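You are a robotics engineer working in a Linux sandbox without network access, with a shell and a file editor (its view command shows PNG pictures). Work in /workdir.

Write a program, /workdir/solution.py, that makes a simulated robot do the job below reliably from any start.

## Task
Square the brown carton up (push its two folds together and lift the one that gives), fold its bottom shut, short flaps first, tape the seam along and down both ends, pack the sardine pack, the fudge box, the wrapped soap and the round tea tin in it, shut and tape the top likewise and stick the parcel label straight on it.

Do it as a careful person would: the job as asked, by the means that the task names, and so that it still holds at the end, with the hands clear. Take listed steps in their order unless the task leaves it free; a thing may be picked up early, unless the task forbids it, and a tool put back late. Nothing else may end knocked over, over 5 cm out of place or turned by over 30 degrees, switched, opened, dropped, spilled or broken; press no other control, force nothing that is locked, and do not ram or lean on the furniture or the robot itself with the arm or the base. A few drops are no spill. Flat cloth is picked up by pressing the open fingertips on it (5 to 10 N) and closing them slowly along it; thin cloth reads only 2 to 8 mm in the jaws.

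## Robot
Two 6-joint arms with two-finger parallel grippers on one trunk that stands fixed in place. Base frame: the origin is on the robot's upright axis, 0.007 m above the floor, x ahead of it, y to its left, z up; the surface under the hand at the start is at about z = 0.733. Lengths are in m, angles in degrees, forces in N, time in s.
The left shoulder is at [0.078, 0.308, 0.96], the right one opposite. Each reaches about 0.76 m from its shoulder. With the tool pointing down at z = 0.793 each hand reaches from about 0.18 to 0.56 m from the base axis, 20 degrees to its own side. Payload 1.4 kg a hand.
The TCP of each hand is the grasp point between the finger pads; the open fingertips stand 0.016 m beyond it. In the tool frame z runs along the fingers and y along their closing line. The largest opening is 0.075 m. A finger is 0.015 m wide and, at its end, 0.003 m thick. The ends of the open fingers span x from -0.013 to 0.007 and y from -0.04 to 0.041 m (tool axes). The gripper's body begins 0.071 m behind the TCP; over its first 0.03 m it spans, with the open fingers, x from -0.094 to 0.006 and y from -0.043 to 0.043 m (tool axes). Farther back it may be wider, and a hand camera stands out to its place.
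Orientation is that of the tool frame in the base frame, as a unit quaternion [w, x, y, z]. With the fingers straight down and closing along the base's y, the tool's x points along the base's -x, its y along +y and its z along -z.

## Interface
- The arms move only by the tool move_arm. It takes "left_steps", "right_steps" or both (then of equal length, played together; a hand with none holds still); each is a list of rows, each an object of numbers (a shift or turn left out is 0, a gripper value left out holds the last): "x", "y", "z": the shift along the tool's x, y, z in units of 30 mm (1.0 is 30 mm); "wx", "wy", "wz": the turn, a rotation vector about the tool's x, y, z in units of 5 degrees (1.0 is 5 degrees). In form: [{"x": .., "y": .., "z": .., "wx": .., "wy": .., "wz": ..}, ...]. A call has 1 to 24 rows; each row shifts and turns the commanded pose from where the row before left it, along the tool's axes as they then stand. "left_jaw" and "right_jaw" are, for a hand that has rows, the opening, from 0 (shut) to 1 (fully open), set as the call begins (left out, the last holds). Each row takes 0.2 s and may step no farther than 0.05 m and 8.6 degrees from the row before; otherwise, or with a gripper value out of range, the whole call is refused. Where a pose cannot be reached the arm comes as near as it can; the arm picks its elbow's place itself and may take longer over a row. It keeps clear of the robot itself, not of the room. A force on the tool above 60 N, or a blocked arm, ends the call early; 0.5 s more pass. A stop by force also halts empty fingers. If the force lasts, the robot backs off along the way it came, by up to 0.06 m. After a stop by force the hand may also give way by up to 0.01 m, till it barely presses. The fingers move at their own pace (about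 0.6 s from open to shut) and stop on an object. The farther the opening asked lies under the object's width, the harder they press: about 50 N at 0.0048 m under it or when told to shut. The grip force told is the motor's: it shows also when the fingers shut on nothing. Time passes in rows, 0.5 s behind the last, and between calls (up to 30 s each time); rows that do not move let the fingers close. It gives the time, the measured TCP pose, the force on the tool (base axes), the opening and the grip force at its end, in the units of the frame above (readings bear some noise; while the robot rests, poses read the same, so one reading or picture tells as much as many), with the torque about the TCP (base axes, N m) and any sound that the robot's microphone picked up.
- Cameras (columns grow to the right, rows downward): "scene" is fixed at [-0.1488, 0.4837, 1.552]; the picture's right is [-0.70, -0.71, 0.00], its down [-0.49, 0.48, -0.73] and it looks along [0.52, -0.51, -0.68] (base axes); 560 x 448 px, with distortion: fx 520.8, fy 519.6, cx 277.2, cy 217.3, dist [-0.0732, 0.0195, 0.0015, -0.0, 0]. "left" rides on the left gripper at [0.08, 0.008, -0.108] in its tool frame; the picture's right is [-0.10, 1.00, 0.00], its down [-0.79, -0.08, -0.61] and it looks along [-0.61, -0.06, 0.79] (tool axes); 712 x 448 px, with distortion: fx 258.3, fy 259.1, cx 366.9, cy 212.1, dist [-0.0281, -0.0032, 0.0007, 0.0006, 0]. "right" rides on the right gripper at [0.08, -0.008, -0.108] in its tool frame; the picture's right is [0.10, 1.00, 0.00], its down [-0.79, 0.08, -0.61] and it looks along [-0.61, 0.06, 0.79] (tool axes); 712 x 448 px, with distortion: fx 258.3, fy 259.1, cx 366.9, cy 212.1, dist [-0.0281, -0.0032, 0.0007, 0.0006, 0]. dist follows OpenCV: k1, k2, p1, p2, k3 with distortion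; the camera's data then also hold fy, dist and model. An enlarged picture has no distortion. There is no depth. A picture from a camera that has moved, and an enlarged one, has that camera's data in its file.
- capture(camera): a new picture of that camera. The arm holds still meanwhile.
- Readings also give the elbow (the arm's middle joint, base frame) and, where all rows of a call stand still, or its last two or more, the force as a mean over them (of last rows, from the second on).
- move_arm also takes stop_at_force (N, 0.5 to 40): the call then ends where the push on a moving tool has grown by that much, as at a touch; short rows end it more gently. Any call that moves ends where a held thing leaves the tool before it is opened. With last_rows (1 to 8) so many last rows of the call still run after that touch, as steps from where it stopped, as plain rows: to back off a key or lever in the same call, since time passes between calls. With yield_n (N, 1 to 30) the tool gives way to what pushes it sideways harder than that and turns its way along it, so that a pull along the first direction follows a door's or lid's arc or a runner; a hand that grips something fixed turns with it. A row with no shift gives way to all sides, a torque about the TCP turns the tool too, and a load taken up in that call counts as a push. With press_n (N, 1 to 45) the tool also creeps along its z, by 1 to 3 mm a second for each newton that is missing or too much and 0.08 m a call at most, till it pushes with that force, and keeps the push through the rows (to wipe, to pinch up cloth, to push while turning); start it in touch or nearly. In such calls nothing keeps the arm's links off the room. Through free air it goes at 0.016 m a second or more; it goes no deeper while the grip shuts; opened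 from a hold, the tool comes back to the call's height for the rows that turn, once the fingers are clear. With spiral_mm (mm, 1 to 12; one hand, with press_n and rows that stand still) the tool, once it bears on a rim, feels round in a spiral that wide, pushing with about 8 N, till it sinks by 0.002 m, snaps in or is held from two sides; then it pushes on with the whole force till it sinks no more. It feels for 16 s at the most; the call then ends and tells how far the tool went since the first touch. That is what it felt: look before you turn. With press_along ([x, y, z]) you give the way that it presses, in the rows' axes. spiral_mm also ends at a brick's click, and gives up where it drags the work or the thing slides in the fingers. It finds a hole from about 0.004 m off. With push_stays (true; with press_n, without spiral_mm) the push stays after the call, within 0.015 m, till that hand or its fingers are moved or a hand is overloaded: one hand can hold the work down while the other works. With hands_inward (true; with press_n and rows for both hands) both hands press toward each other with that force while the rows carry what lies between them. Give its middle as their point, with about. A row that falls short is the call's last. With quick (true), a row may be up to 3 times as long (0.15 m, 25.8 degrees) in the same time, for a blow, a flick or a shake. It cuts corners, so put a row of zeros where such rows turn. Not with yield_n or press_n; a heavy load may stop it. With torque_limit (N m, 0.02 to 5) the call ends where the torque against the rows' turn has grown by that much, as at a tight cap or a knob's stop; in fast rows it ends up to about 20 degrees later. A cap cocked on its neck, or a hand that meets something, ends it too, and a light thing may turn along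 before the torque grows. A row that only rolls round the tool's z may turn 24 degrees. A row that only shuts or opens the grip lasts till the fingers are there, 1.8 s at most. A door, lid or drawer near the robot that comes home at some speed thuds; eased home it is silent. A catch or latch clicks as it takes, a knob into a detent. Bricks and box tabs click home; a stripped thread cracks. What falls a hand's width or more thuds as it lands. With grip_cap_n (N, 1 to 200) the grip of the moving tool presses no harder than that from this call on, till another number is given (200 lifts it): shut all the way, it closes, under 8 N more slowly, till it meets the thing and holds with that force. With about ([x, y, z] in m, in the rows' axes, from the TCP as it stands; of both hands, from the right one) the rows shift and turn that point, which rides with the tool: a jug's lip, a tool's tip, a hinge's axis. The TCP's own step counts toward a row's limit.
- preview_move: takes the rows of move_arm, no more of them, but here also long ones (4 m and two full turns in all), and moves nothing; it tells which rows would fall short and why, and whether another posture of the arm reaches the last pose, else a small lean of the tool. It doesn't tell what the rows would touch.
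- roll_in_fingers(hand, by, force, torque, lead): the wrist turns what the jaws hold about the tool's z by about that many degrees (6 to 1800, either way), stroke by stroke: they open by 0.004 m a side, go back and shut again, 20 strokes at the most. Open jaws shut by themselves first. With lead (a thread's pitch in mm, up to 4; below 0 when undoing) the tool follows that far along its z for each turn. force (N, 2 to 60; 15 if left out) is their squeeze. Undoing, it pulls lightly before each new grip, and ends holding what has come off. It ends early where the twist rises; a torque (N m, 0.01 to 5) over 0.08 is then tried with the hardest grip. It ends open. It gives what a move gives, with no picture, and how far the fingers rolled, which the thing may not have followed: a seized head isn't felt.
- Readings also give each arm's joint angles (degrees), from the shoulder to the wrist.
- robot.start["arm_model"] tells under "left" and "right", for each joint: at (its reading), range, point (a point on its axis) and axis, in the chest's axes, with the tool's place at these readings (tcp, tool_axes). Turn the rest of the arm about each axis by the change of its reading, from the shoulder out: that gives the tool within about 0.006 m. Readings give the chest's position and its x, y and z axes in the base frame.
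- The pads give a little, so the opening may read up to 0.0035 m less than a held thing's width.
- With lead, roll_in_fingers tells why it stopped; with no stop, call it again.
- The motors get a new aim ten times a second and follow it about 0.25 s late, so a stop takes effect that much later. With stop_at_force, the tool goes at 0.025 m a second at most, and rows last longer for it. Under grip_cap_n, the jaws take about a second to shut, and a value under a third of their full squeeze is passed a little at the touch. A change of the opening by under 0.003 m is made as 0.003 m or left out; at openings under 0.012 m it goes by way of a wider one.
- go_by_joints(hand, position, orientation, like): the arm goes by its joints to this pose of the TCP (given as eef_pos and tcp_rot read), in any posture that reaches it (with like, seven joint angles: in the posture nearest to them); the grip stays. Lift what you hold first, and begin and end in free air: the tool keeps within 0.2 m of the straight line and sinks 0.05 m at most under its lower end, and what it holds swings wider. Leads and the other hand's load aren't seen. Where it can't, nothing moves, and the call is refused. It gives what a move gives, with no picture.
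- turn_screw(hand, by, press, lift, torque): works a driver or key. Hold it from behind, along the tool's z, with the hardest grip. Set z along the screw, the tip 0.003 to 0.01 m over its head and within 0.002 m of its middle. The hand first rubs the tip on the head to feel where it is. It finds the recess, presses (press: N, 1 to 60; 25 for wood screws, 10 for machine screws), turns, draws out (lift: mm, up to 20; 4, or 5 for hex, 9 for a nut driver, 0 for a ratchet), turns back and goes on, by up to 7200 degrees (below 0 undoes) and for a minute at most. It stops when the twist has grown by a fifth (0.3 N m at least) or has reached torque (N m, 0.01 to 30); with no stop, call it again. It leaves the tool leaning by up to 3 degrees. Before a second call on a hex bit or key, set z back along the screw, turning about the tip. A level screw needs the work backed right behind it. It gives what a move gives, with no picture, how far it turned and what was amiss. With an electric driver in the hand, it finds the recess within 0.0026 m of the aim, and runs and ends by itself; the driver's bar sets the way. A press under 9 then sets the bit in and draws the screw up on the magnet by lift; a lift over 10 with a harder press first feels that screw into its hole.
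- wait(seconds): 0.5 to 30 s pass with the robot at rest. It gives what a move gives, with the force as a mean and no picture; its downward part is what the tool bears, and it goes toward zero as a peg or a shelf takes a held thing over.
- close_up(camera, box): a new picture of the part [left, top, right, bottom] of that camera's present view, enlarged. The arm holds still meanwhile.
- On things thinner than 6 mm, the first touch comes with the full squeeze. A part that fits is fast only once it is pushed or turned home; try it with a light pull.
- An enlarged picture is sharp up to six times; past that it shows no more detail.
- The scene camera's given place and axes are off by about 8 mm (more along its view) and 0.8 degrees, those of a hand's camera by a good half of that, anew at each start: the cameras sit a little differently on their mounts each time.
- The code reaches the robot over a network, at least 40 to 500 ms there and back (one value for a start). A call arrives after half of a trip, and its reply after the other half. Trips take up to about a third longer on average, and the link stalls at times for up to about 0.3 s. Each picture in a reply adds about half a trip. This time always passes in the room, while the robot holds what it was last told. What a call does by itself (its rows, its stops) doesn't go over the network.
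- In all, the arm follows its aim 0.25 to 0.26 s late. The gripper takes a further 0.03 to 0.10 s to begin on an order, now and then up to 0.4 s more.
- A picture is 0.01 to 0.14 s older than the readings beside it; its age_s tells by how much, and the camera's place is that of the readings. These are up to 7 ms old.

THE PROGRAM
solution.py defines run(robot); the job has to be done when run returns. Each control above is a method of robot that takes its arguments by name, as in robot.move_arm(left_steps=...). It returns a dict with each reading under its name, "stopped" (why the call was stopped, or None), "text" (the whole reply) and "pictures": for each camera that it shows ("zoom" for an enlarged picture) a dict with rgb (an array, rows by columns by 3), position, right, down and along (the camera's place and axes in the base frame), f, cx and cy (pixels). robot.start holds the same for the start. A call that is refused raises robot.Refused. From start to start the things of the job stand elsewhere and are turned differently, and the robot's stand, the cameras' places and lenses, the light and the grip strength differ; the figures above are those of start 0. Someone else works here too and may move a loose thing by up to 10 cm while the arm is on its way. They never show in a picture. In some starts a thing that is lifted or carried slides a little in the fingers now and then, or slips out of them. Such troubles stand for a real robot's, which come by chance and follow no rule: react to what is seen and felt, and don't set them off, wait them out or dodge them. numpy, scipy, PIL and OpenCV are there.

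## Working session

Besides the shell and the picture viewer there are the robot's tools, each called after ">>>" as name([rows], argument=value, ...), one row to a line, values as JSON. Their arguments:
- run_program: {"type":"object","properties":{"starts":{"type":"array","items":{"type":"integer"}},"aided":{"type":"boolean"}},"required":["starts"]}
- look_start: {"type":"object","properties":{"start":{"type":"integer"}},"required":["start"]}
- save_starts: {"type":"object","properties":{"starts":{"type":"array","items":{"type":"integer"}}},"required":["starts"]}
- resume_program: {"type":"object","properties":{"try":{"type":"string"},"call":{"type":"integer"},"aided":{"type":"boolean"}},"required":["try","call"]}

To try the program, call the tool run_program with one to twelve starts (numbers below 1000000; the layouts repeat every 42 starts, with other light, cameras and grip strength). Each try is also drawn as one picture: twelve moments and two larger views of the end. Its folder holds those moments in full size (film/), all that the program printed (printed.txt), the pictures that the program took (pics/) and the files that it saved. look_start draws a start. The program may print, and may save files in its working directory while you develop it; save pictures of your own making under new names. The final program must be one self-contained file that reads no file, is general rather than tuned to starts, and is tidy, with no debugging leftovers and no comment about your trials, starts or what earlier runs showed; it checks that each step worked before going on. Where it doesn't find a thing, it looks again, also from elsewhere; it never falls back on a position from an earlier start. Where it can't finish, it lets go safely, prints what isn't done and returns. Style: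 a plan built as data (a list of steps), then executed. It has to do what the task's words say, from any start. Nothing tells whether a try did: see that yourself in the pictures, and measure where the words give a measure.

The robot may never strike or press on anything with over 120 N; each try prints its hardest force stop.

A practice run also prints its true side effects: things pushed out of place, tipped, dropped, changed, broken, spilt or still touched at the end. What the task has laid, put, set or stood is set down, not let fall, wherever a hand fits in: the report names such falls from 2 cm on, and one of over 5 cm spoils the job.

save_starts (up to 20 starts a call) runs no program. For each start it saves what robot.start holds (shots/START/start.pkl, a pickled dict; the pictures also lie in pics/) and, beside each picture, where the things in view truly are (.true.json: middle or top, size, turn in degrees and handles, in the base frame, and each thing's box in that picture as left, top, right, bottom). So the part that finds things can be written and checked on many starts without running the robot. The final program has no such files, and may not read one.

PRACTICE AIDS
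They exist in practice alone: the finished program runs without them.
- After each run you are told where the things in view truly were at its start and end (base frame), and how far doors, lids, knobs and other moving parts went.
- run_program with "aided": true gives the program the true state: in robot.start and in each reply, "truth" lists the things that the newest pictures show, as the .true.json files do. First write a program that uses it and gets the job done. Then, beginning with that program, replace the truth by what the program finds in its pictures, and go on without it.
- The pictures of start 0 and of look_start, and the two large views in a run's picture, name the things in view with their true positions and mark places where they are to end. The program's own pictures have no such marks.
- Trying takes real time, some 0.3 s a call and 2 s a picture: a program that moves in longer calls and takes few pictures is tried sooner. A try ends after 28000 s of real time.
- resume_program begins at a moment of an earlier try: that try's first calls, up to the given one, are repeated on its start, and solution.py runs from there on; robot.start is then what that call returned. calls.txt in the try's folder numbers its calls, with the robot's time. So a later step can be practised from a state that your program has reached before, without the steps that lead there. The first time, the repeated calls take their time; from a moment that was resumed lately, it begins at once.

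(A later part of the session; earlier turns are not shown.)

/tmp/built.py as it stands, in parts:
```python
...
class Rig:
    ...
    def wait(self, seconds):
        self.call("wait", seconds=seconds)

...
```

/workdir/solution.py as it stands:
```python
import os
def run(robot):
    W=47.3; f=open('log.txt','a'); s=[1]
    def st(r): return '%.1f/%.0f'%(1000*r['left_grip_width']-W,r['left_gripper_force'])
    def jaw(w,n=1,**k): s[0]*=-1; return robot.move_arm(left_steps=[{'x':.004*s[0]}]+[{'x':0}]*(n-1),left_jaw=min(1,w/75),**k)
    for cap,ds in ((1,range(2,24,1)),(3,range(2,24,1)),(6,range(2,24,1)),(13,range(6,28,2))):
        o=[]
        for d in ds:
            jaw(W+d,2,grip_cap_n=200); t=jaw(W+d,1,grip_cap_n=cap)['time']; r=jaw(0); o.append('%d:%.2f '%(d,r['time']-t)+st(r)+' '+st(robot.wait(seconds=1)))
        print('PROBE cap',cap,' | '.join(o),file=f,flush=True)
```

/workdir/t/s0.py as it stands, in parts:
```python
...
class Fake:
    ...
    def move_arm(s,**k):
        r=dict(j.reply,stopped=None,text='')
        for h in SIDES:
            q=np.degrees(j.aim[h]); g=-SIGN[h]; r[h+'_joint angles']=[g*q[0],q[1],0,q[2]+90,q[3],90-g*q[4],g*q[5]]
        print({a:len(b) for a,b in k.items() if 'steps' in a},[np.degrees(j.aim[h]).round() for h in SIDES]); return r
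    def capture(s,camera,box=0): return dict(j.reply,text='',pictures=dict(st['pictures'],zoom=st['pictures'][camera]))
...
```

```bash
cd /workdir; for s in 4 23 30 27; do echo == $s; cut -c1-330 runs/111_start$s/log.txt | grep -v "^ *seen\|fit " | tail -32 | head -24; done; cat mk.sh; cat t/fg2.py
```

```text
== 4
0 begin 22:39:13 
5   seen carton 0.85/0.85 416 [371 -160 105] yaw 84 roll 90 pitch 0 c 2 top [-0 -0 0 0] bot [-0 -0 0 -0] ERR [0 -2 7] -0.7 [0 -0 -0 0 0 -0 -0 0 -0]
5   seen leaflet 0.52/0.57 86 [654 -287 9] -7
45 trim [-3 -3 1 53 21 -62 2 -3 11 -5 9 5 -1 2 -2 -9 -2 -2 2 3 1 -2 -33 -40 -3 -4 1 -3 1 -0 1 -2 2 4 -14 1 -3 1 6 12 -4 10] table 752 chi [3 8 0 0 4 7 9 2 13 7 4 8 4 6 1 9 7 0 5 5 0 3] 22
45   seen feeder 0.75/0.75 637 [522 87 74] -6 ERR [3 -3 1] -0.6 []
45   seen tape gun 0.52/0.52 1147 [491 -652 29] 5 ERR [-1 -1 2] 0.3 []
45   seen sardine pack 0.78/0.78 161 [269 193 14] 101 ERR [5 -4 3] -0.9 [-0.07]
45   seen fudge box 0.87/0.87 257 [463 225 17] 163 ERR [5 0 2] -0.2 [-0.04]
45   seen wrapped soap 0.79/0.79 686 [340 -1 13] -179 ERR [3 -1 2] -0.4 [-0.02]
45   seen tea tin 0.54/0.65 346 [237 40 20] 60 ERR [4 -0 2] -0 [-0.08]
45 STEP 1 calibrate | sim 94 wall 131 cpu 32
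45 LEFT ()
45    pick fudge box ((l 0.2))
50   seen fudge box 0.93/0.93 141 [461 227 17] 163 ERR [3 2 1] 0 [-0.04]
81 PROBE l  3 45.3/6 45.3/6 ^45.3/6 | 45.6/3 45.6/4 ^45.6/3 | 45.0/6 45.0/6 ^45.0/6 | 45.0/6 45.0/6 ^45.0/5
112 PROBE l  4 45.0/6 45.0/6 ^45.0/6 | 45.0/5 45.0/5 ^45.0/6 | 45.0/5 45.0/6 ^45.0/6 | 45.0/6 45.0/6 ^45.0/6
141 PROBE l  5 45.0/5 45.0/5 ^45.0/6 | 45.0/6 45.0/6 ^45.0/6 | 45.0/6 45.0/6 ^45.0/6 | 45.0/6 45.0/6 ^45.0/6
171 PROBE l  6 45.0/5 45.0/6 ^45.0/6 | 45.0/6 45.0/5 ^45.0/5 | 45.0/6 45.0/5 ^45.0/5 | 44.0/7 44.0/6 ^44.0/6
181   HEARD (crack)
202 PROBE l  7 42.8/7 42.8/7 ^42.8/7 | 42.2/7! 42.2/7 ^42.2/7 | 41.8/8 41.8/8 ^41.8/8 | 41.8/6 41.8/6 ^41.8/6
228 PROBE l low 3 e-2 31.0/5 31.0/5 ^31.0/5 | e-3 50.2/2 50.2/2 ^27.9/0 | e-3 63.2/3 63.2/3 ^37.5/0
255 PROBE l low 4 e-4 51.5/2 51.5/2 ^23.2/0 | e-4 62.6/4 62.6/4 ^40.0/0 | e-3 0.0/1 0.0/1 ^0.0/1
285 PROBE l low 5 e-4 0.0/37 0.0/36 ^0.0/37 | e-3 0.0/28 0.0/28 ^0.0/28 | e-5 0.3/0 0.3/0 ^0.3/0
309 PROBE l low 6 e-3 0.9/0 0.0/0 ^0.0/0 | e-3 0.0/7 0.0/8 ^0.0/8 | e-3 0.0/2 0.0/0 ^0.0/0
== 23
0 begin 22:39:13 
6   seen carton 0.80/0.80 444 [452 -138 94] yaw 101 roll 90 pitch 0 c 2 top [0 -0 0 0] bot [-0 0 0 -0] ERR [2 -2 3] -1.1 [0 0 -0 0 0 -0 0 0 -0]
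6   seen leaflet 0.71/0.85 97 [760 -189 -1] 11
46 trim [-2 -0 1 25 -8 -39 -4 -2 4 7 4 4 1 2 -1 -3 -1 -1 -5 9 -2 -30 3 -58 3 -4 3 -2 1 -3 -1 -1 1 0 -12 -3 6 6 3 9 -6 -4] table 743 chi [1 3 0 0 9 1 5 3 3 2 1 4 0 3 4 1 3 2 6 6 0 1] 22
46   seen feeder 0.72/0.72 861 [520 143 74] 12 ERR [2 -2 0] -0.4 []
46   seen tape gun 0.50/0.50 1548 [712 -572 28] 22 ERR [-2 -1 1] 0.1 []
46   seen sardine pack 0.49/0.58 377 [271 205 14] -6 ERR [4 2 2] -0.1 [-0.01]
46   seen fudge box 0.81/0.81 947 [348 28 17] 76 ERR [3 0 -0] -0.2 [-0.03]
46   seen wrapped soap 0.77/0.77 491 [399 211 14] 19 ERR [4 -0 2] -0.6 [-0.02]
46   seen tea tin 0.60/0.69 515 [459 34 21] 165 ERR [2 -0 2] -0 [-0.06]
46 STEP 1 calibrate | sim 85 wall 130 cpu 35
46 LEFT ()
46    pick fudge box ((l 0))
51   seen fudge box 0.78/0.85 145 [346 29 18] 76 ERR [1 1 -0] -0.3 [-0.03]
54   HEARD (crack)
81 PROBE l  3 41.8/7 41.8/7 ^41.8/7 | 42.5/3 42.5/3 ^42.2/3 | 42.2/4 42.2/4 ^42.2/4 | 42.7/2 42.7/2 ^42.7/2
110 PROBE l  4 42.5/2 42.5/3 ^42.5/3 | 42.7/6 42.2/3 ^42.2/4 | 41.0/7 41.0/7 ^41.0/7 | 41.3/9 41.0/8 ^41.0/8
139 PROBE l  5 41.0/8 41.0/8 ^40.8/8 | 40.8/8 40.8/8 ^40.8/8 | 41.0/9 40.8/8 ^40.8/8 | 41.5/10 40.8/8 ^40.8/8
168 PROBE l  6 41.3/10 40.8/8 ^40.8/8 | 41.3/10 40.8/8 ^40.8/8 | 41.5/12 40.8/8 ^40.8/8 | 40.8/9 40.8/8 ^40.8/8
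199 PROBE l  7 40.8/8 40.8/8 ^40.8/8 | 40.8/8 40.8/8 ^40.8/8 | 41.0/8 40.8/9 ^40.8/8 | 41.0/6 41.0/7 ^41.0/6
221 PROBE l low 3 e-0 41.8/5 41.5/4 ^41.5/4 | e-0 40.6/5 40.6/6 ^40.6/6 | e-0 41.0/4 40.8/4 ^40.8/4
243 PROBE l low 4 e-0 41.3/4 41.3/3 ^40.3/6 | e-0 41.3/4 41.0/4 ^41.0/3 | e-0 40.6/6 40.6/6 ^40.3/6
267 PROBE l low 5 e-1 40.6/6 40.6/6 ^40.6/5 | e-1 41.3/4 41.0/4 ^40.6/5 | e-1 40.8/4 40.8/4 ^40.3/6
289 PROBE l low 6 e-1 40.6/8 40.3/8 ^40.3/7 | e-1 40.3/9 40.3/9 ^40.3/9 | e-1 40.1/10 40.1/10 ^40.1/10
== 30
0 begin 22:39:12 
5   seen carton 0.84/0.84 400 [437 -284 89] yaw 115 roll 90 pitch 0 c 2 top [-0 0 0 0] bot [-0 0 0 -0] ERR [6 6 2] 0 [-0 -0 0 0 0 -0 0 0 -0]
5   seen leaflet 0.67/0.78 119 [719 -310 -7] 12
44 trim [-3 -2 4 24 14 38 1 -4 7 3 -5 -3 -0 1 -0 3 -13 -2 0 8 -5 -82 23 -16 6 0 -3 -4 6 2 0 -1 1 -7 -9 0 0 2 1 -2 -1 3] table 737 chi [4 5 0 0 2 9 1 12 3 5 7 9 3 3 2 1 7 5 2 6 0 2] 22
44   seen feeder 0.61/0.61 754 [575 38 74] 3 ERR [2 -3 -2] -0.4 []
44   seen tape gun 0.65/0.65 1642 [624 -657 28] 27 ERR [1 0 -1] 0.5 []
44   seen sardine pack 0.87/0.87 191 [330 156 13] 30 ERR [6 -3 -0] -0.7 [-0.09]
44   seen fudge box 0.86/0.86 544 [339 5 18] 172 ERR [3 -2 -1] -0.6 [-0.03]
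44   seen wrapped soap 0.78/0.78 565 [295 -73 14] 92 ERR [2 -2 0] -0.5 [-0.02]
44   seen tea tin 0.64/0.70 365 [490 -78 20] 49 ERR [3 -3 -2] 0 [-0.06]
44 STEP 1 calibrate | sim 88 wall 131 cpu 33
44 LEFT ()
44    pick fudge box ((l 0))
49   seen fudge box 0.91/0.91 90 [399 10 17] 174 ERR [0 -0 -2] -0.2 [-0.03]
49    pick fudge box ((l 0))
53   seen fudge box 0.93/0.93 113 [401 11 17] 174 ERR [2 1 -1] -0.2 [-0.03]
77   HEARD (crack)
81 PROBE l  3 47.0/6 47.0/5 ^46.8/5 | 47.7/2 47.5/2 ^47.5/2 | 46.8/6 46.8/6 ^46.8/6 | 43.9/1 43.5/7! ^43.5/7
111 PROBE l  4 43.3/8 43.0/6 ^42.8/6 | 42.0/17 42.4/7 ^42.4/6 | 42.6/6 42.6/6 ^42.6/6 | 42.8/6 42.8/5 ^42.6/5
142 PROBE l  5 42.2/10 42.2/6 ^42.2/6 | 42.4/6 42.4/6 ^42.2/6 | 42.0/9 42.0/9 ^42.0/9 | 42.2/7 42.2/6 ^42.2/7
170 PROBE l  6 42.2/6 42.2/6 ^42.2/6 | 42.2/5 42.2/6 ^42.2/6 | 42.4/6 42.4/6 ^42.2/5 | 42.4/5 42.4/5 ^42.4/6
200 PROBE l  7 42.4/5 42.2/6 ^42.2/5 | 42.6/4 42.6/5 ^42.4/5 | 42.0/10 42.0/10 ^42.0/10 | 42.0/10 41.8/8 ^41.8/7
224 PROBE l low 3 e-3 64.3/3 64.3/2 ^44.7/0 | e-4 64.0/3 64.0/3 ^45.6/0 | e-5 60.9/3 60.9/3 ^42.0/4
248 PROBE l low 4 e-5 63.6/3 63.6/3 ^47.0/0 | e-5 62.6/3 62.6/3 ^43.0/0 | e-5 63.4/4 63.2/3 ^42.6/9
== 27
0 begin 22:39:17 
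5   seen carton 0.79/0.79 383 [459 -191 97] yaw 99 roll 90 pitch 0 c 2 top [0 0 0 0] bot [-0 0 0 -0] ERR [-4 2 -1] -0.2 [-0 0 0 0 0 -0 0 0 -0]
5   seen leaflet 0.33/0.45 139 [661 -192 2] 18
45 trim [-2 -2 -2 -39 9 -42 6 -2 -4 -6 6 2 0 1 -1 -1 -4 -1 -1 5 0 -6 -21 52 4 -6 4 -7 0 1 -1 -0 2 -1 -10 -0 7 8 -9 5 12 -0] table 750 chi [3 6 1 0 7 5 8 6 2 2 0 11 3 6 1 4 2 1 3 1 0 3] 22
45   seen feeder 0.67/0.67 815 [445 75 74] 28 ERR [0 -2 1] -0.6 []
45   seen tape gun 0.64/0.64 1580 [591 -573 29] 18 ERR [-1 -2 1] -0.4 []
45   seen sardine pack 0.83/0.83 115 [265 277 13] 138 ERR [1 7 2] 1.1 [-0.03]
45   seen fudge box 0.85/0.85 532 [258 8 19] 114 ERR [0 -1 2] -0.5 [-0.02]
45   seen wrapped soap 0.73/0.73 112 [470 237 14] 141 ERR [0 -2 1] -0.3 [-0]
45   seen tea tin 0.56/0.70 63 [333 164 20] 90 ERR [1 -2 1] 0 [-0.05]
45 STEP 1 calibrate | sim 86 wall 128 cpu 35
45 LEFT ()
45    pick fudge box ((l 0))
50   seen fudge box 0.95/0.95 82 [256 10 19] 114 ERR [-2 1 3] -0.6 [-0.02]
79 PROBE l  3 44.6/9 44.6/6 ^44.6/6 | 44.6/8 44.6/8 ^44.6/8 | 44.6/8 44.6/7 ^44.6/7 | 44.6/8 44.6/8 ^44.6/7
108 PROBE l  4 44.6/8 44.6/8 ^44.6/8 | 44.6/7 44.6/7 ^44.6/7 | 44.6/7 44.6/7 ^44.6/8 | 44.6/8 44.6/7 ^44.6/8
137 PROBE l  5 44.6/8 44.6/7 ^44.6/8 | 44.6/8 44.6/7 ^44.6/7 | 44.6/7 44.6/8 ^44.6/7 | 44.6/7 44.6/7 ^44.6/6
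166 PROBE l  6 44.6/8 44.6/7 ^44.6/7 | 44.6/10 44.6/11 ^44.6/11 | 44.6/8 44.6/7 ^44.6/7 | 44.6/8 44.6/8 ^44.6/8
194 PROBE l  7 44.6/8 44.6/7 ^44.6/8 | 44.6/7 44.6/8 ^44.6/7 | 44.6/7 44.6/8 ^44.6/8 | 44.6/11 44.6/10 ^44.6/11
216 PROBE l low 3 e0 44.6/6 44.6/6 ^44.6/6 | e0 44.6/10 44.6/7 ^44.6/7 | e0 45.0/3 45.0/3 ^45.0/3
237 PROBE l low 4 e0 44.6/6 44.6/5 ^44.6/6 | e0 44.6/6 44.6/6 ^44.6/6 | e0 44.6/7 44.6/7 ^44.6/6
258 PROBE l low 5 e0 44.6/8 44.6/8 ^44.6/8 | e0 44.6/7 44.6/8 ^44.6/7 | e0 44.6/7 44.6/6 ^44.6/6
279 PROBE l low 6 e0 44.6/8 44.6/7 ^44.6/7 | e0 44.6/10 44.6/9 ^44.6/9 | e0 44.6/7 44.6/8 ^44.6/7
300 PROBE l low 7 e0 44.6/6 44.6/5 ^44.6/5 | e1 44.6/6 44.6/7 ^44.6/7 | e0 44.6/10 44.6/10 ^44.6/10
#!/bin/bash
# mk.sh [stop index] [most failures] : write the dev stub as solution.py (modules are frozen in a snapshot so that p/ may be edited during a run)
S=/workdir/snap/$(date +%s); mkdir -p $S; cp /workdir/p/*.py $S
cat > /workdir/solution.py <<F
import os; os.environ['OPENBLAS_NUM_THREADS']='1'
import sys; sys.path.insert(0,'$S')
from job import *
import harness
def run(robot):
    harness.H.stop,harness.H.most=${1:-99},${2:-99}
    j,i=harness.begin(Job,robot)
    try: log('LEFT',[s.what for s in j.carry_out(PLAN)][:1])
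    except Exception: log('CRASH',harness.traceback.format_exc()[-900:])
F
import re,sys
d,a,b=sys.argv[1],int(sys.argv[2]),int(sys.argv[3])
T={int(l.split()[0]):float(l.split()[1]) for l in open(f'/workdir/runs/{d}/calls.txt') if l[0].isdigit()}
print(' '.join('%d@%.1f:%s/%s'%(n,T[n]-T[n-1],*re.findall(r'w ([0-9.-]+) ([0-9-]+)',l)[int(sys.argv[4]) if len(sys.argv)>4 else 0]) for l in open(f'/workdir/runs/{d}/read.txt') for n in [int(l.split()[0])] if a<=n<=b))
```

```bash
cd /workdir; for s in 4 23 30; do sed -n 49,58p runs/111_start$s/read.txt | cut -c1-200; echo; done
cat > solution.py <<'F'
import os
def run(robot):
    f=open('log.txt','a'); s=[1]
    def st(r): return '%.1f/%.1f%s'%(1000*r['left_grip_width'],r['left_gripper_force'],'!CRACK' if 'crack' in r['text'] else '')
    def jaw(w,n=3,**k): return robot.move_arm(left_steps=[{'x':0}]*n,left_jaw=min(1,w/75),**k)
    jaw(56,grip_cap_n=4)
    w=50; o=[]
    while w>38:
        jaw(w+4); r=jaw(w); o.append('%.2f:'%w+st(r))
        if r['left_gripper_force']>1.5: break
        w-=.25
    print('PROBE',' '.join(o),file=f,flush=True)
    for under in (0,.25,.5,1):
        o=[]
        for n in range(14):
            jaw(w+4+.2*n); r=jaw(w-under,1); o.append(st(r)+','+st(robot.wait(seconds=1)))
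        print('PROBE under',under,' '.join(o),file=f,flush=True)
    o=[]
    for n in range(14):
        jaw(w+4+.2*n); r=jaw(w); o.append(st(r)+','+st(jaw(0,1))+','+st(robot.wait(seconds=1)))
    print('PROBE then shut',' '.join(o),file=f,flush=True)
F
```

```text
73 l [455 227 776] q [10 34 111 15 87 -10] F [-6 1 2] w 66.0 0 r [335 -382 1004] q [-22 -2 100 75 66 -84] F [-5 2 -6] w 75.0 0
74 l [453 227 783] q [10 32 110 17 87 -10] F [-1 0 -6] w 66.0 0 r [335 -382 1004] q [-22 -2 100 75 66 -84] F [-5 1 -4] w 75.0 0
75 l [454 226 776] q [10 34 111 15 87 -10] F [0 1 4] w 66.0 0 r [335 -382 1004] q [-22 -2 100 75 66 -84] F [-5 1 -5] w 75.0 0
76 l [454 229 775] q [10 34 111 15 87 -10] F [8 -2 0] w 45.0 6 r [335 -382 1004] q [-22 -2 100 75 66 -84] F [-6 1 -4] w 75.0 0
77 l [451 228 776] q [10 33 111 16 87 -10] F [-1 0 -3] w 45.0 6 r [335 -382 1004] q [-22 -2 100 75 66 -84] F [-6 2 -5] w 75.0 0
78 l [451 228 815] q [10 28 108 24 88 -9] F [1 1 -4] w 45.0 5 r [335 -382 1004] q [-22 -2 100 75 66 -84] F [-6 2 -5] w 75.0 0
79 l [450 228 774] q [10 34 111 16 87 -10] F [-1 -1 5] w 45.0 6 r [335 -382 1004] q [-22 -2 100 75 66 -84] F [-6 2 -5] w 75.0 0
80 l [454 227 776] q [10 33 111 15 87 -10] F [-2 0 -2] w 66.0 0 r [335 -382 1004] q [-22 -2 100 75 66 -84] F [-5 3 -4] w 75.0 0
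81 l [455 228 787] q [10 32 110 18 87 -10] F [0 0 -3] w 66.0 0 r [335 -382 1004] q [-22 -2 100 75 66 -84] F [-6 2 -5] w 75.0 0
82 l [452 228 774] q [10 34 111 16 87 -10] F [0 0 4] w 66.0 0 r [335 -382 1004] q [-22 -2 100 75 66 -84] F [-5 2 -4] w 75.0 0

73 l [347 23 765] q [50 45 93 41 90 -57] F [5 -5 -3] w 70.1 0 r [302 -421 957] q [-63 18 123 75 34 77] F [1 6 0] w 74.9 0
74 l [347 23 777] q [50 43 93 43 90 -57] F [-1 1 -4] w 70.1 0 r [302 -421 957] q [-63 18 123 75 34 77] F [0 5 1] w 74.9 0
75 l [347 23 766] q [50 45 93 41 90 -57] F [-1 3 3] w 70.1 0 r [302 -421 957] q [-63 18 123 75 34 77] F [0 6 1] w 74.9 0
76 l [349 23 766] q [49 45 93 41 90 -57] F [4 -5 0] w 42.7 2 r [302 -421 957] q [-63 18 123 75 34 77] F [0 6 0] w 74.9 0
77 l [347 24 767] q [49 45 93 41 90 -57] F [4 -5 -1] w 42.7 2 r [302 -421 957] q [-63 18 123 75 34 77] F [1 5 0] w 74.9 0
78 l [346 25 804] q [50 41 90 48 91 -57] F [0 3 -6] w 42.7 2 r [302 -421 957] q [-63 18 123 75 34 77] F [1 5 1] w 74.9 0
79 l [344 26 774] q [50 44 93 43 91 -57] F [0 0 8] w 42.0 6 r [302 -421 957] q [-63 18 123 75 34 77] F [1 5 0] w 74.9 0
80 l [347 23 765] q [50 45 93 41 90 -57] F [0 1 2] w 70.1 0 r [302 -421 957] q [-63 18 123 75 34 77] F [1 5 1] w 74.9 0
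81 l [346 24 776] q [50 44 93 43 91 -57] F [0 0 -5] w 70.1 0 r [302 -421 957] q [-63 18 123 75 34 77] F [0 6 1] w 74.9 0
82 l [348 22 766] q [50 45 92 41 90 -57] F [0 -1 3] w 70.1 0 r [302 -421 957] q [-63 18 123 75 34 77] F [0 6 1] w 74.9 0

75 l [393 8 756] q [38 58 70 51 89 34] F [1 -2 2] w 67.0 0 r [324 -375 1003] q [-23 -14 114 67 64 -100] F [0 4 -5] w 75.0 0
76 l [393 8 758] q [38 58 69 52 89 34] F [-4 3 1] w 43.9 1 r [324 -375 1003] q [-23 -14 114 67 64 -100] F [-1 3 -4] w 75.0 0
77 l [394 8 759] q [38 58 69 52 89 34] F [2 -2 1] w 43.5 7 r [324 -375 1003] q [-23 -14 114 67 64 -100] F [0 3 -4] w 75.0 0
78 l [391 10 788] q [38 56 67 58 88 34] F [0 0 -5] w 43.5 7 r [324 -375 1003] q [-23 -14 114 67 64 -100] F [-1 2 -4] w 75.0 0
79 l [393 8 758] q [38 58 69 52 89 34] F [0 -1 3] w 43.5 7 r [324 -375 1003] q [-23 -14 114 67 64 -100] F [-1 4 -4] w 75.0 0
80 l [393 8 755] q [38 59 69 52 89 34] F [-7 5 2] w 66.6 0 r [324 -375 1003] q [-23 -14 114 67 64 -100] F [-1 4 -5] w 75.0 0
81 l [393 9 763] q [38 58 68 54 89 34] F [0 0 -5] w 66.6 0 r [324 -375 1003] q [-23 -14 114 67 64 -100] F [0 3 -4] w 75.0 0
82 l [394 8 756] q [38 58 69 52 89 34] F [0 0 3] w 66.6 0 r [324 -375 1003] q [-23 -14 114 67 64 -100] F [-1 3 -5] w 75.0 0
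83 l [393 8 757] q [38 58 69 52 89 34] F [-1 1 -1] w 43.3 8 r [324 -375 1003] q [-23 -14 114 67 64 -100] F [-1 3 -5] w 75.0 0
84 l [394 8 757] q [38 58 69 52 89 34] F [3 -2 -1] w 43.0 6 r [324 -375 1003] q [-23 -14 114 67 64 -100] F [0 2 -5] w 75.0 0
```

```bash
cd /workdir; for s in 4 23 30; do grep -E "^5[0-7] " runs/111_start$s/read.txt | cut -c1-70; echo; done
```

```text
51 l [452 229 777] q [10 33 111 15 88 -10] F [-1 -1 3] w 69.1 0 r [335
52 l [456 226 776] q [10 34 111 15 87 -9] F [-6 0 2] w 69.1 0 r [335 -
53 l [454 228 776] q [10 33 111 15 87 -10] F [7 -3 0] w 45.3 6 r [335 
54 l [453 227 776] q [10 33 111 15 87 -9] F [0 0 -1] w 45.3 6 r [335 -
55 l [451 228 814] q [10 28 108 24 87 -10] F [-1 -1 -5] w 45.3 6 r [33
56 l [448 229 774] q [10 33 112 16 87 -10] F [0 -1 5] w 45.3 6 r [335 
57 l [453 228 776] q [10 33 111 15 87 -10] F [-7 0 2] w 65.1 0 r [335 

52 l [346 24 766] q [50 45 93 41 90 -57] F [1 0 3] w 74.9 0 r [302 -42
53 l [346 24 767] q [50 45 92 42 91 -57] F [-6 7 2] w 49.7 7 r [302 -4
54 l [348 23 767] q [50 45 93 41 91 -57] F [3 -4 0] w 43.9 14 r [302 -
55 l [348 24 767] q [49 45 93 41 90 -57] F [5 -6 0] w 41.8 7 r [302 -4
56 l [347 23 767] q [50 45 93 41 91 -57] F [3 -3 0] w 41.8 7 r [302 -4
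57 l [346 26 804] q [49 41 90 48 91 -57] F [-1 1 -7] w 41.8 7 r [302 -

50 l [394 7 828] q [38 53 63 63 89 34] F [-10 7 0] w 71.0 0 r [324 -37
51 l [392 6 828] q [38 53 63 64 88 34] F [2 -3 1] w 71.0 0 r [324 -375
54 l [395 8 756] q [38 59 69 52 89 34] F [-1 -1 3] w 71.0 0 r [324 -37
55 l [393 6 756] q [38 58 69 51 88 33] F [6 -5 -1] w 47.0 6 r [324 -37
56 l [393 8 756] q [38 58 69 52 89 34] F [-2 2 -2] w 47.0 5 r [324 -37
57 l [392 12 788] q [38 56 67 58 89 34] F [0 -1 -6] w 46.8 5 r [324 -3
```

>>> resume_program(try="111_start23", call=52)

```text
start 23: the program ran to its end; ended at 428 s after 227 calls; force stops 0; side effects: gift fudge broken; gift fudge is still touched; picture: runs/114_start23/film.png
truly, at the start (base frame, m): brown carton middle [0.451, -0.136, 0.744], turned -78.0 degrees; sardine pack middle [0.267, 0.203, 0.755], turned -6.0 degrees; brown carton inside top [0.407, -0.145, 0.831], turned -78.0 degrees; fudge box middle [0.345, 0.028, 0.761], turned -104.0 degrees; wrapped soap middle [0.395, 0.211, 0.755], turned -160.0 degrees; round tea tin middle [0.457, 0.034, 0.762], turned 175.0 degrees; parcel label middle [0.518, 0.145, 0.817], turned -78.0 degrees; brown carton left bottom flap middle [0.355, -0.12, 0.751], turned to 0.0 degrees (shut 90.0, open 0.0); brown carton front bottom flap middle [0.359, -0.156, 0.744], turned to 0.0 degrees (shut 90.0, open 0.0); brown carton left wall middle [0.443, -0.102, 0.751], turned to 2.0 degrees (shut 90.0, open 0.0); brown carton back bottom flap middle [0.395, -0.322, 0.754], turned to 0.0 degrees (shut 90.0, open 0.0); brown carton back wall middle [0.486, -0.302, 0.754], turned to 178.0 degrees (shut 90.0, open 0.0); brown carton right bottom flap middle [0.406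, -0.355, 0.747], turned to -0.0 degrees (shut 90.0, open 0.0); brown carton left top flap middle [0.531, -0.083, 0.751], turned to 0.0 degrees (shut 90.0, open 0.0); brown carton front top flap middle [0.542, -0.116, 0.744], turned to 0.0 degrees (shut 90.0, open 0.0); label feeder middle [0.543, 0.15, 0.78], turned -78.0 degrees
truly, at the end (base frame, m): brown carton middle [0.451, -0.136, 0.744], turned -78.0 degrees; sardine pack middle [0.267, 0.203, 0.755], turned -6.0 degrees; brown carton inside top [0.407, -0.145, 0.831], turned -78.0 degrees; fudge box middle [0.345, 0.027, 0.761], turned -104.0 degrees; wrapped soap middle [0.395, 0.211, 0.755], turned -160.0 degrees; round tea tin middle [0.457, 0.034, 0.762], turned 175.0 degrees; parcel label middle [0.518, 0.145, 0.817], turned -78.0 degrees; brown carton left bottom flap middle [0.355, -0.12, 0.751], turned to 0.0 degrees (shut 90.0, open 0.0); brown carton left wall middle [0.443, -0.102, 0.751], turned to 2.0 degrees (shut 90.0, open 0.0); brown carton front bottom flap middle [0.359, -0.156, 0.744], turned to 0.0 degrees (shut 90.0, open 0.0); brown carton left top flap middle [0.531, -0.083, 0.751], turned to 0.0 degrees (shut 90.0, open 0.0); label feeder middle [0.543, 0.15, 0.78], turned -78.0 degrees; brown carton right bottom flap middle [0.406, -0.355, 0.747], turned to -0.0 degrees (shut 90.0, open 0.0); brown carton back bottom flap middle [0.395, -0.322, 0.754], turned to 0.0 degrees (shut 90.0, open 0.0); brown carton front top flap middle [0.542, -0.116, 0.744], turned to 0.0 degrees (shut 90.0, open 0.0); brown carton right wall middle [0.494, -0.336, 0.747], turned to 2.0 degrees (shut 90.0, open 0.0)
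truly, parts that move: brown carton left bottom flap turns from 90 (shut) to 0 (open) degrees: 0 at the start, 0 to 0 on the way, 0 at the end; brown carton front bottom flap turns from 90 (shut) to 0 (open) degrees: 0 at the start, 0 to 0 on the way, 0 at the end; brown carton left wall turns from 90 (shut) to 0 (open) degrees: 2 at the start, 2 to 2 on the way, 2 at the end; brown carton back bottom flap turns from 90 (shut) to 0 (open) degrees: 0 at the start, 0 to 0 on the way, 0 at the end; brown carton back wall turns from 90 (shut) to 0 (open) degrees: 178 at the start, 178 to 178 on the way, 178 at the end; brown carton right bottom flap turns from 90 (shut) to 0 (open) degrees: -0 at the start, -0 to -0 on the way, -0 at the end; brown carton left top flap turns from 90 (shut) to 0 (open) degrees: 0 at the start, 0 to 0 on the way, 0 at the end; brown carton front top flap turns from 90 (shut) to 0 (open) degrees: 0 at the start, 0 to 0 on the way, 0 at the end
```

```bash
cd /workdir; grep PROBE runs/114_start23/log.txt; sed -n 50,56p runs/111_start23/calls.txt | cut -c1-400; grep -E "^(49|5[0-3]) " runs/111_start23/read.txt | cut -c1-70
```

```text
PROBE 50.00:50.6/2.8
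PROBE under 0 48.7/9.6,48.7/9.6 49.4/4.4,49.4/4.2 49.0/6.4,49.0/7.0 49.7/3.5,49.7/3.5 49.0/7.0,49.2/7.2 51.1/0.0,51.1/0.1 51.1/0.1,51.1/0.1 49.7/3.8,49.7/3.6 49.4/4.1,49.4/4.3 49.9/2.1,49.9/2.6 50.4/2.2,50.4/2.2 49.0/7.0,49.2/7.3 49.7/2.9,49.7/3.7 50.2/2.5,50.2/2.0
PROBE under 0.25 49.0/8.4,49.0/8.5 48.2/10.5,48.0/10.5 48.5/7.1,48.5/7.4 50.6/0.0,50.6/0.1 49.2/3.4,49.2/3.6 49.7/2.2,49.7/2.2 49.2/3.3,49.2/3.8 49.7/2.8,49.7/2.2 48.5/6.8,48.5/6.9 49.2/3.8,49.2/3.4 48.5/6.8,48.5/6.9 49.9/2.2,49.9/1.9 48.5/6.9,48.5/7.4 49.9/2.5,49.9/1.8
PROBE under 0.5 48.5/8.2,48.5/7.5 49.4/2.5,49.4/2.9 49.2/3.5,49.2/3.6 48.5/7.2,48.5/7.2 50.6/0.1,50.6/0.0 49.2/3.8,49.2/3.3 49.7/2.3,49.7/1.6 45.4/28.2!CRACK,49.7/0.1 49.7/0.0,49.7/0.1 48.5/0.0,48.5/0.1 48.5/0.1,48.5/0.2 50.6/0.0,50.6/0.1 50.6/0.1,50.6/0.0 50.6/0.0,50.6/0.1
PROBE under 1 47.8/0.1,47.8/0.0 49.9/0.2,49.9/0.0 49.0/0.1,49.0/0.0 49.0/0.0,49.0/0.1 49.0/0.1,49.0/0.1 49.0/0.1,49.0/0.0 48.0/0.1,48.0/0.1 48.0/0.0,48.0/0.1 50.2/0.1,50.2/0.2 50.2/0.1,50.2/0.2 49.2/0.0,49.2/0.0 50.2/0.0,50.2/0.1 50.2/0.0,50.2/0.1 48.0/0.1,48.0/0.0
PROBE then shut 50.2/0.0,42.5/3.7,42.5/6.8 48.5/0.0,43.0/3.3,43.0/3.9 50.9/0.0,42.7/3.7,42.7/4.6 48.7/0.0,41.8/14.0,41.3/7.1 50.4/0.1,42.0/3.8,42.0/3.1 49.2/0.1,41.3/9.8,41.0/6.7 50.9/0.2,41.5/3.2,41.5/3.2 48.5/0.0,41.0/8.2,41.0/7.5 50.2/0.1,41.8/2.4,41.8/3.7 48.7/0.1,41.0/7.0,41.0/7.4 49.9/0.1,41.3/6.9,41.0/6.4 49.2/0.1,41.3/5.5,41.3/5.9 49.2/0.0,41.3/5.6,41.3/6.0 50.2/0.1,41.8/2.9,41.8/3.2
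50 117.8 s capture
51 118.0 s close_up
52 120.7 s move_arm
53 122.9 s move_arm
54 125.7 s move_arm
55 127.9 s move_arm
56 130.1 s move_arm
49 l [349 22 837] q [50 38 87 54 91 -57] F [0 2 -4] w 74.9 0 r [302 -4
52 l [346 24 766] q [50 45 93 41 90 -57] F [1 0 3] w 74.9 0 r [302 -42
53 l [346 24 767] q [50 45 92 42 91 -57] F [-6 7 2] w 49.7 7 r [302 -4
```

```bash
cd /workdir; ls shots | tr '\n' ' '; for s in 4 23 27 30; do f=$(ls shots/$s/pics/*scene.true.json 2>/dev/null); [ -n "$f" ] && python3 -c "
import json,sys
d=json.load(open('$f'))
for t in (d if isinstance(d,list) else d.get('things',d)):
    if 'fudge' in str(t): print($s,t)"; done; grep -n "GOODS" p/models.py | head; for s in 20 21 22 23 24 25 26 27 28 29 30; do echo $s $(grep "gripped fudge" runs/108_start$s/log.txt | cut -d' ' -f8- | tr '\n' '|'); done
```

```text
0 1 10 11 12 13 14 15 16 17 18 19 2 3 4 5 6 7 8 9 4 {'name': 'fudge box', 'centre': [0.458, 0.225, 0.767], 'size': [0.099, 0.048, 0.034], 'yaw': 163.0, 'tilt': 0, 'foot_top_z': [0.749, 0.784], 'box': [180, 140, 224, 168]}
17:GOODS = {"sardine pack": ("yellow", (0.052, 0.028, 0.0135), 4), "fudge box": ("purple", (0.05, 0.024, 0.018), 4),
60:    if name in GOODS:
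61:        colour, half, sides = GOODS[name]
85:    if name in GOODS:
86:        half = GOODS[name][1]
112:    yaws = np.arange(0, 180, 15) if name in GOODS else np.arange(-50, 51, 10) if name == "feeder" else np.arange(0, 360, 10)
20 50 49 5.9|50 49 6.5|
21 44 44 6.1|44 44 5.4|44 44 5.7|
22
23 50 50 6.5|50 50 7.5|50 50 4.3|43 45 6.4|
24 45 45 7.9|
25 46 46 7.3|
26 49 48 7.5|49 48 7.4|
27 45 44 9.2|
28 44 45 7.3|
29 47 47 7.3|
30 47 46 5|43 47 7.6|
```

```bash
cd /workdir; for s in 4 23 30; do echo == $s; grep -E "PROBE|HEARD" runs/110_start$s/log.txt | cut -c1-420 | head -12; done;  grep -E "PROBE|HEARD" runs/112_start23/log.txt | cut -c1-600 | head -8
```

```text
== 4
61   HEARD (crack)
61 PROBE fudge box left 47.9>48.0/0.0 47.4>47.1/1.3 46.9>45.3/6.1 46.4>46.5/0.0!
103 PROBE wrapped soap left 51.0>52.1/7.3 50.5>52.1/12.2 50.0>52.1/18.1 49.5>52.1/23.8 49.0>51.8/28.8 48.5>51.8/29.2 48.0>51.5/35.2 47.5>51.5/34.8 47.0>51.5/45.7 46.5>51.2/56.4 46.0>51.2/56.3 45.0>51.2/56.9 44.0>51.2/57.8 42.0>51.2/58.6
142 PROBE tea tin left 50.7>50.8/3.6 50.2>50.8/5.7 49.7>50.8/7.4 49.2>50.5/11.1 48.7>50.5/17.1 48.2>50.2/22.2 47.7>50.2/22.7 47.2>50.2/34.3 46.7>50.2/35.6 46.2>50.2/35.7 45.7>50.2/56.1 44.7>50.2/57.0 43.7>50.2/58.6 41.7>50.2/60.4
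174   HEARD (crack)
175 PROBE sardine pack left 54.7>55.2/5.1 54.2>54.9/5.1 53.7>53.3/0.1 53.2>53.3/0.1 52.7>52.4/0.7 52.2>52.4/0.5 51.7>51.8/3.4 51.2>51.8/5.3 50.7>50.2/0.1!
== 23
86   HEARD (crack)
87 PROBE fudge box left 51.8>52.1/0.1 51.3>51.1/1.3 50.8>49.7/7.3 50.3>49.7/8.1 49.8>50.4/3.8 49.3>49.2/9.7 48.8>49.2/8.7 48.3>49.4/6.6 47.8>49.2/8.5 47.3>49.0/9.9 46.8>47.5/10.6 45.8>47.5/10.4 44.8>46.6/11.3 42.8>43.2/0.0!
127 PROBE wrapped soap left 48.3>48.0/0.2 47.8>48.2/0.6 47.3>47.5/1.5 46.8>47.5/4.1 46.3>47.3/11.3 45.8>47.3/11.2 45.3>47.3/16.9 44.8>47.3/21.6 44.3>47.3/22.4 43.8>47.3/29.1 43.3>47.0/33.0 42.3>47.0/41.3 41.3>47.0/53.2 39.3>47.0/53.9
167 PROBE tea tin left 48.3>48.0/0.0 47.8>48.0/0.3 47.3>47.5/1.9 46.8>47.3/5.0 46.3>47.3/5.0 45.8>47.0/15.8 45.3>47.0/16.0 44.8>47.0/17.4 44.3>46.8/21.2 43.8>46.8/26.8 43.3>46.8/31.9 42.3>46.8/32.5 41.3>46.6/51.2 39.3>46.6/52.8
208 PROBE sardine pack left 55.5>55.7/0.0 55.0>54.7/0.3 54.5>54.7/0.1 54.0>54.2/3.7 53.5>54.2/5.8 53.0>54.0/7.9 52.5>54.0/10.4 52.0>53.8/15.6 51.5>53.5/19.3 51.0>53.3/20.7 50.5>53.3/25.7 49.5>53.0/32.6 48.5>51.6/25.7 46.5>50.2/29.8
== 30
83   HEARD (crack)
83 PROBE fudge box left 48.1>48.1/0.1 47.6>46.4/7.7 47.1>46.4/8.9 46.6>47.3/4.1 46.1>47.0/4.8 45.6>46.0/4.0 45.1>45.8/3.9 44.6>45.6/4.6 44.1>45.1/8.5 43.6>44.9/10.2 43.1>44.9/10.8 42.1>43.9/13.4 41.1>43.5/14.2 39.1>40.9/11.6!
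128 PROBE wrapped soap right 47.0>47.0/0.1 46.5>46.0/0.9 46.0>46.0/0.1 45.5>45.8/4.2 45.0>45.8/4.7 44.5>45.8/11.4 44.0>45.8/11.2 43.5>45.6/16.3 43.0>45.6/16.1 42.5>45.6/21.7 42.0>45.6/27.9 41.0>45.6/31.2 40.0>45.4/33.7 38.0>45.4/53.1
168 PROBE tea tin right 50.9>51.2/0.0 50.4>50.4/0.1 49.9>50.4/0.0 49.4>50.0/3.1 48.9>49.8/5.2 48.4>49.8/11.6 47.9>49.8/10.9 47.4>49.6/16.0 46.9>49.6/16.6 46.4>49.6/21.9 45.9>49.3/26.1 44.9>49.1/34.7 43.9>49.1/33.3 41.9>49.1/53.1
186   HEARD (crack)
187 PROBE sardine pack left 57.1>57.5/3.9 56.6>57.3/4.6 56.1>56.3/0.1!
PROBE cap 6 cmd 52.7 0.9s 54.0/0 54.0/0 54.0/0 | 0.8s 51.6/0 51.6/1 51.6/0 | 0.8s 53.5/0 53.5/0 53.5/0 | 1.2s 52.6/0 52.6/0 52.6/0
PROBE cap 6 cmd 51.7 1.3s 51.6/0 51.6/0 51.6/1 | 0.8s 51.6/0 51.6/0 51.6/0 | 0.8s 52.6/0 52.6/0 52.6/0 | 1.3s 52.1/0 52.1/0 52.1/0
PROBE cap 6 cmd 51.2 0.8s 51.1/1 51.1/1 51.1/2 | 0.8s 51.4/1 51.4/1 51.4/1 | 1.0s 52.3/0 52.3/0 52.3/0 | 1.4s 50.6/2 50.6/3 50.6/2
PROBE cap 6 cmd 50.7 1.5s 50.4/4 50.4/4 50.4/4 | 0.8s 49.7/6 49.7/6 49.7/7 | 1.0s 51.6/0 51.6/0 51.6/0 | 1.4s 50.4/4 50.4/3 50.4/3
PROBE cap 6 cmd 50.2 0.8s 50.2/5 50.2/4 50.2/4 | 1.4s 50.4/0! 50.4/0 50.4/0 | 0.8s 49.4/0 49.4/0 49.4/0 | 1.2s 50.4/0 50.4/0 50.4/0
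PROBE cap 6 cmd 49.7 1.3s 50.4/0 50.4/0 50.4/0 | 1.3s 49.4/0 49.4/0 49.4/0 | 0.8s 48.5/0 48.5/0 48.5/0 | 1.4s 48.5/0 48.5/0 48.5/0
PROBE cap 6 cmd 49.2 0.8s 48.5/0 48.5/0 48.5/0 | 1.3s 49.4/0 49.4/0 49.4/0 | 0.8s 48.5/0 48.5/0 48.5/0 | 1.2s 49.7/0 49.7/0 49.7/0
PROBE cap 6 cmd 48.7 0.9s 49.7/0 49.7/0 49.7/0 | 0.8s 49.7/0 49.7/0 49.7/0 | 1.0s 47.8/0 47.8/0 47.8/0 | 1.2s 48.7/0 48.7/0 48.7/0
```

```bash
cd /workdir; cat > solution.py <<'F'
import os
def run(robot):
    robot.capture(camera='left'); robot.close_up(camera='left',box=[290,150,450,250])
    robot.move_arm(left_steps=[{'x':0}]*5,left_jaw=0,grip_cap_n=200)
    robot.close_up(camera='left',box=[270,140,470,265])
    robot.move_arm(left_steps=[{'x':0}]*5,left_jaw=1)
    robot.close_up(camera='left',box=[270,140,470,265])
    robot.capture(camera='left')
F
```

```text
(no output)
```

>>> resume_program(try="111_start23", call=52)

```text
start 23: the program ran to its end; ended at 125 s after 7 calls; force stops 0; side effects: gift fudge broken; picture: runs/115_start23/film.png
truly, at the start (base frame, m): brown carton middle [0.451, -0.136, 0.744], turned -78.0 degrees; sardine pack middle [0.267, 0.203, 0.755], turned -6.0 degrees; brown carton inside top [0.407, -0.145, 0.831], turned -78.0 degrees; fudge box middle [0.345, 0.028, 0.761], turned -104.0 degrees; wrapped soap middle [0.395, 0.211, 0.755], turned -160.0 degrees; round tea tin middle [0.457, 0.034, 0.762], turned 175.0 degrees; parcel label middle [0.518, 0.145, 0.817], turned -78.0 degrees; brown carton left bottom flap middle [0.355, -0.12, 0.751], turned to 0.0 degrees (shut 90.0, open 0.0); brown carton front bottom flap middle [0.359, -0.156, 0.744], turned to 0.0 degrees (shut 90.0, open 0.0); brown carton left wall middle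 [0.443, -0.102, 0.751], turned to 2.0 degrees (shut 90.0, open 0.0); brown carton back bottom flap middle [0.395, -0.322, 0.754], turned to 0.0 degrees (shut 90.0, open 0.0); brown carton back wall middle [0.486, -0.302, 0.754], turned to 178.0 degrees (shut 90.0, open 0.0); brown carton right bottom flap middle [0.406, -0.355, 0.747], turned to -0.0 degrees (shut 90.0, open 0.0); brown carton left top flap middle [0.531, -0.083, 0.751], turned to 0.0 degrees (shut 90.0, open 0.0); brown carton front top flap middle [0.542, -0.116, 0.744], turned to 0.0 degrees (shut 90.0, open 0.0); label feeder middle [0.543, 0.15, 0.78], turned -78.0 degrees
truly, at the end (base frame, m): brown carton middle [0.451, -0.136, 0.744], turned -78.0 degrees; sardine pack middle [0.267, 0.203, 0.755], turned -6.0 degrees; brown carton inside top [0.407, -0.145, 0.831], turned -78.0 degrees; fudge box middle [0.345, 0.027, 0.761], turned -104.0 degrees; wrapped soap middle [0.395, 0.211, 0.755], turned -160.0 degrees; round tea tin middle [0.457, 0.034, 0.762], turned 175.0 degrees; parcel label middle [0.518, 0.145, 0.817], turned -78.0 degrees; brown carton left bottom flap middle [0.355, -0.12, 0.751], turned to 0.0 degrees (shut 90.0, open 0.0); brown carton left wall middle [0.443, -0.102, 0.751], turned to 2.0 degrees (shut 90.0, open 0.0); brown carton front bottom flap middle [0.359, -0.156, 0.744], turned to 0.0 degrees (shut 90.0, open 0.0); brown carton left top flap middle [0.531, -0.083, 0.751], turned to 0.0 degrees (shut 90.0, open 0.0); label feeder middle [0.543, 0.15, 0.78], turned -78.0 degrees; brown carton right bottom flap middle [0.406, -0.355, 0.747], turned to -0.0 degrees (shut 90.0, open 0.0); brown carton back bottom flap middle [0.395, -0.322, 0.754], turned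 to 0.0 degrees (shut 90.0, open 0.0); brown carton front top flap middle [0.542, -0.116, 0.744], turned to 0.0 degrees (shut 90.0, open 0.0); brown carton right wall middle [0.494, -0.336, 0.747], turned to 2.0 degrees (shut 90.0, open 0.0)
truly, parts that move: brown carton left bottom flap turns from 90 (shut) to 0 (open) degrees: 0 at the start, 0 to 0 on the way, 0 at the end; brown carton front bottom flap turns from 90 (shut) to 0 (open) degrees: 0 at the start, 0 to 0 on the way, 0 at the end; brown carton left wall turns from 90 (shut) to 0 (open) degrees: 2 at the start, 2 to 2 on the way, 2 at the end; brown carton back bottom flap turns from 90 (shut) to 0 (open) degrees: 0 at the start, 0 to 0 on the way, 0 at the end; brown carton back wall turns from 90 (shut) to 0 (open) degrees: 178 at the start, 178 to 178 on the way, 178 at the end; brown carton right bottom flap turns from 90 (shut) to 0 (open) degrees: -0 at the start, -0 to -0 on the way, -0 at the end; brown carton left top flap turns from 90 (shut) to 0 (open) degrees: 0 at the start, 0 to 0 on the way, 0 at the end; brown carton front top flap turns from 90 (shut) to 0 (open) degrees: 0 at the start, 0 to 0 on the way, 0 at the end
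```

```bash
cd /workdir; ls runs/115_start23/pics/*.png; python3 -c "
import cv2,glob,numpy as np
f=sorted(glob.glob('runs/115_start23/pics/*.png'))[-5:]
im=[cv2.resize(cv2.imread(x),(640,400)) for x in f]
cv2.imwrite('v/a.png',np.vstack([np.hstack(im[:2]),np.hstack([im[2],im[4]])]))"
```

```text
runs/115_start23/pics/068_left.png
runs/115_start23/pics/069_zoom.png
runs/115_start23/pics/071_zoom.png
runs/115_start23/pics/074_zoom.png
runs/115_start23/pics/075_left.png
```

View /workdir/v/a.png

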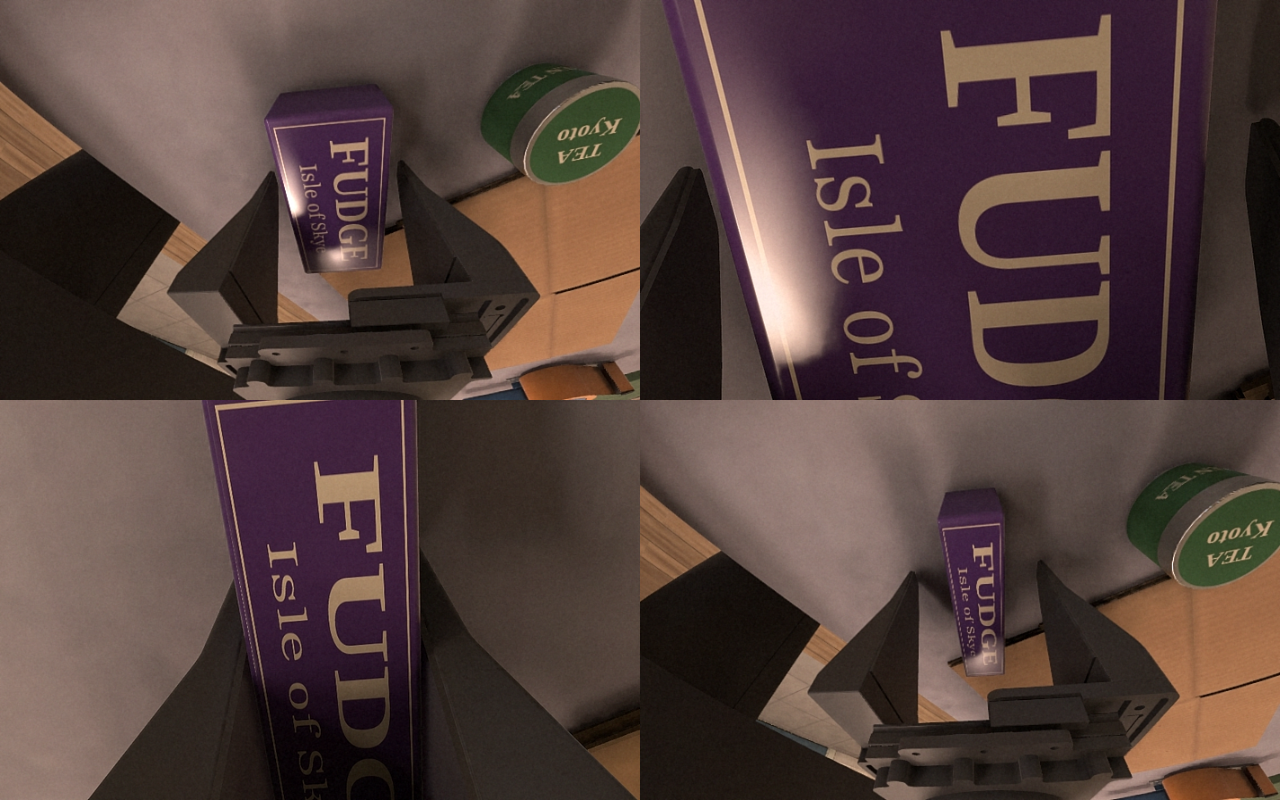

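```bash
cd /workdir; python3 t/fg2.py 110_start4 52 62 0;  python3 t/fg2.py 110_start23 52 87 0; python3 t/fg2.py 110_start30 54 84 0; python3 t/fg2.py 110_start30 178 188 0; grep -E "^(5[4-9]|6[01]) " runs/110_start4/read.txt | cut -c1-70; ls runs/110_start4 | head -20
```

```text
52@1.0:70.1/0 53@1.9:70.1/0 54@1.6:53.0/0 55@1.7:48.0/0 56@1.7:52.1/0 57@1.6:47.1/1 58@1.6:52.4/0 59@1.7:45.3/6 60@1.6:51.5/0 61@1.7:46.5/0 62@1.6:65.7/0
54@1.4:74.9/0 55@0.8:74.9/0 56@1.6:74.9/0 57@1.0:74.9/0 58@1.4:57.1/0 59@1.4:52.1/0 60@1.4:55.9/0 61@1.4:51.1/1 62@1.4:56.2/0 63@1.5:49.7/7 64@1.4:55.7/0 65@1.4:49.7/8 66@1.4:54.7/0 67@1.4:50.4/4 68@1.4:54.2/0 69@1.6:49.2/10 70@1.6:49.2/10 71@1.4:54.0/0 72@1.5:49.2/9 73@1.4:53.3/0 74@1.4:49.4/7 75@1.4:52.6/0 76@1.4:49.2/8 77@1.4:52.1/0 78@1.4:49.0/10 79@1.5:51.8/0 80@1.4:47.5/11 81@1.4:50.4/0 82@1.4:47.5/10 83@1.7:50.4/0 84@1.4:46.6/11 85@1.4:46.6/12 86@1.6:43.2/0 87@1.4:43.2/0
54@1.0:71.0/0 55@1.6:52.9/0 56@1.5:48.1/0 57@1.6:52.1/0 58@1.6:46.4/8 59@1.6:52.5/0 60@1.6:46.4/9 61@1.5:51.4/0 62@1.6:47.3/4 63@1.6:51.2/0 64@1.6:47.0/5 65@1.6:51.0/0 66@2.0:46.0/3 67@1.6:46.0/4 68@1.6:50.0/0 69@1.5:45.8/4 70@1.6:49.8/0 71@1.6:45.6/5 72@1.6:49.6/0 73@1.6:45.1/8 74@1.6:48.1/0 75@1.8:44.9/10 76@1.5:48.1/0 77@1.8:44.9/11 78@1.6:47.9/0 79@1.8:43.9/13 80@1.6:46.8/0 81@1.8:43.5/14 82@1.5:43.5/14 83@1.6:40.9/12 84@1.8:65.9/0
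178@1.7:75.0/0 179@1.0:75.0/0 180@1.7:75.0/0 181@1.6:61.9/0 182@1.6:57.5/4 183@1.6:61.5/0 184@1.5:57.3/5 185@1.6:61.3/0 186@1.7:55.0/5 187@1.6:56.3/0 188@1.6:75.0/0
54 l [458 226 780] q [10 33 110 15 87 -10] F [-8 1 1] w 53.0 0 r [336 
55 l [458 226 780] q [10 33 110 16 87 -10] F [-9 1 2] w 48.0 0 r [336 
56 l [455 226 779] q [10 33 110 16 87 -9] F [1 -1 3] w 52.1 0 r [336 -
57 l [455 227 779] q [10 33 110 16 87 -10] F [-7 2 3] w 47.1 1 r [336 
58 l [460 226 781] q [10 33 110 16 87 -10] F [-6 0 1] w 52.4 0 r [336 
59 l [459 225 781] q [10 33 110 16 87 -9] F [5 -1 6] w 45.3 6 r [336 -
60 l [452 227 776] q [10 33 111 16 87 -10] F [-3 0 3] w 51.5 0 r [336 
61 l [457 227 779] q [10 33 110 16 87 -10] F [-8 1 1] w 46.5 0 r [336 
calls.txt
ck0045.pkl
film
film.png
log.txt
pics
printed.txt
read.txt
solution.py
```

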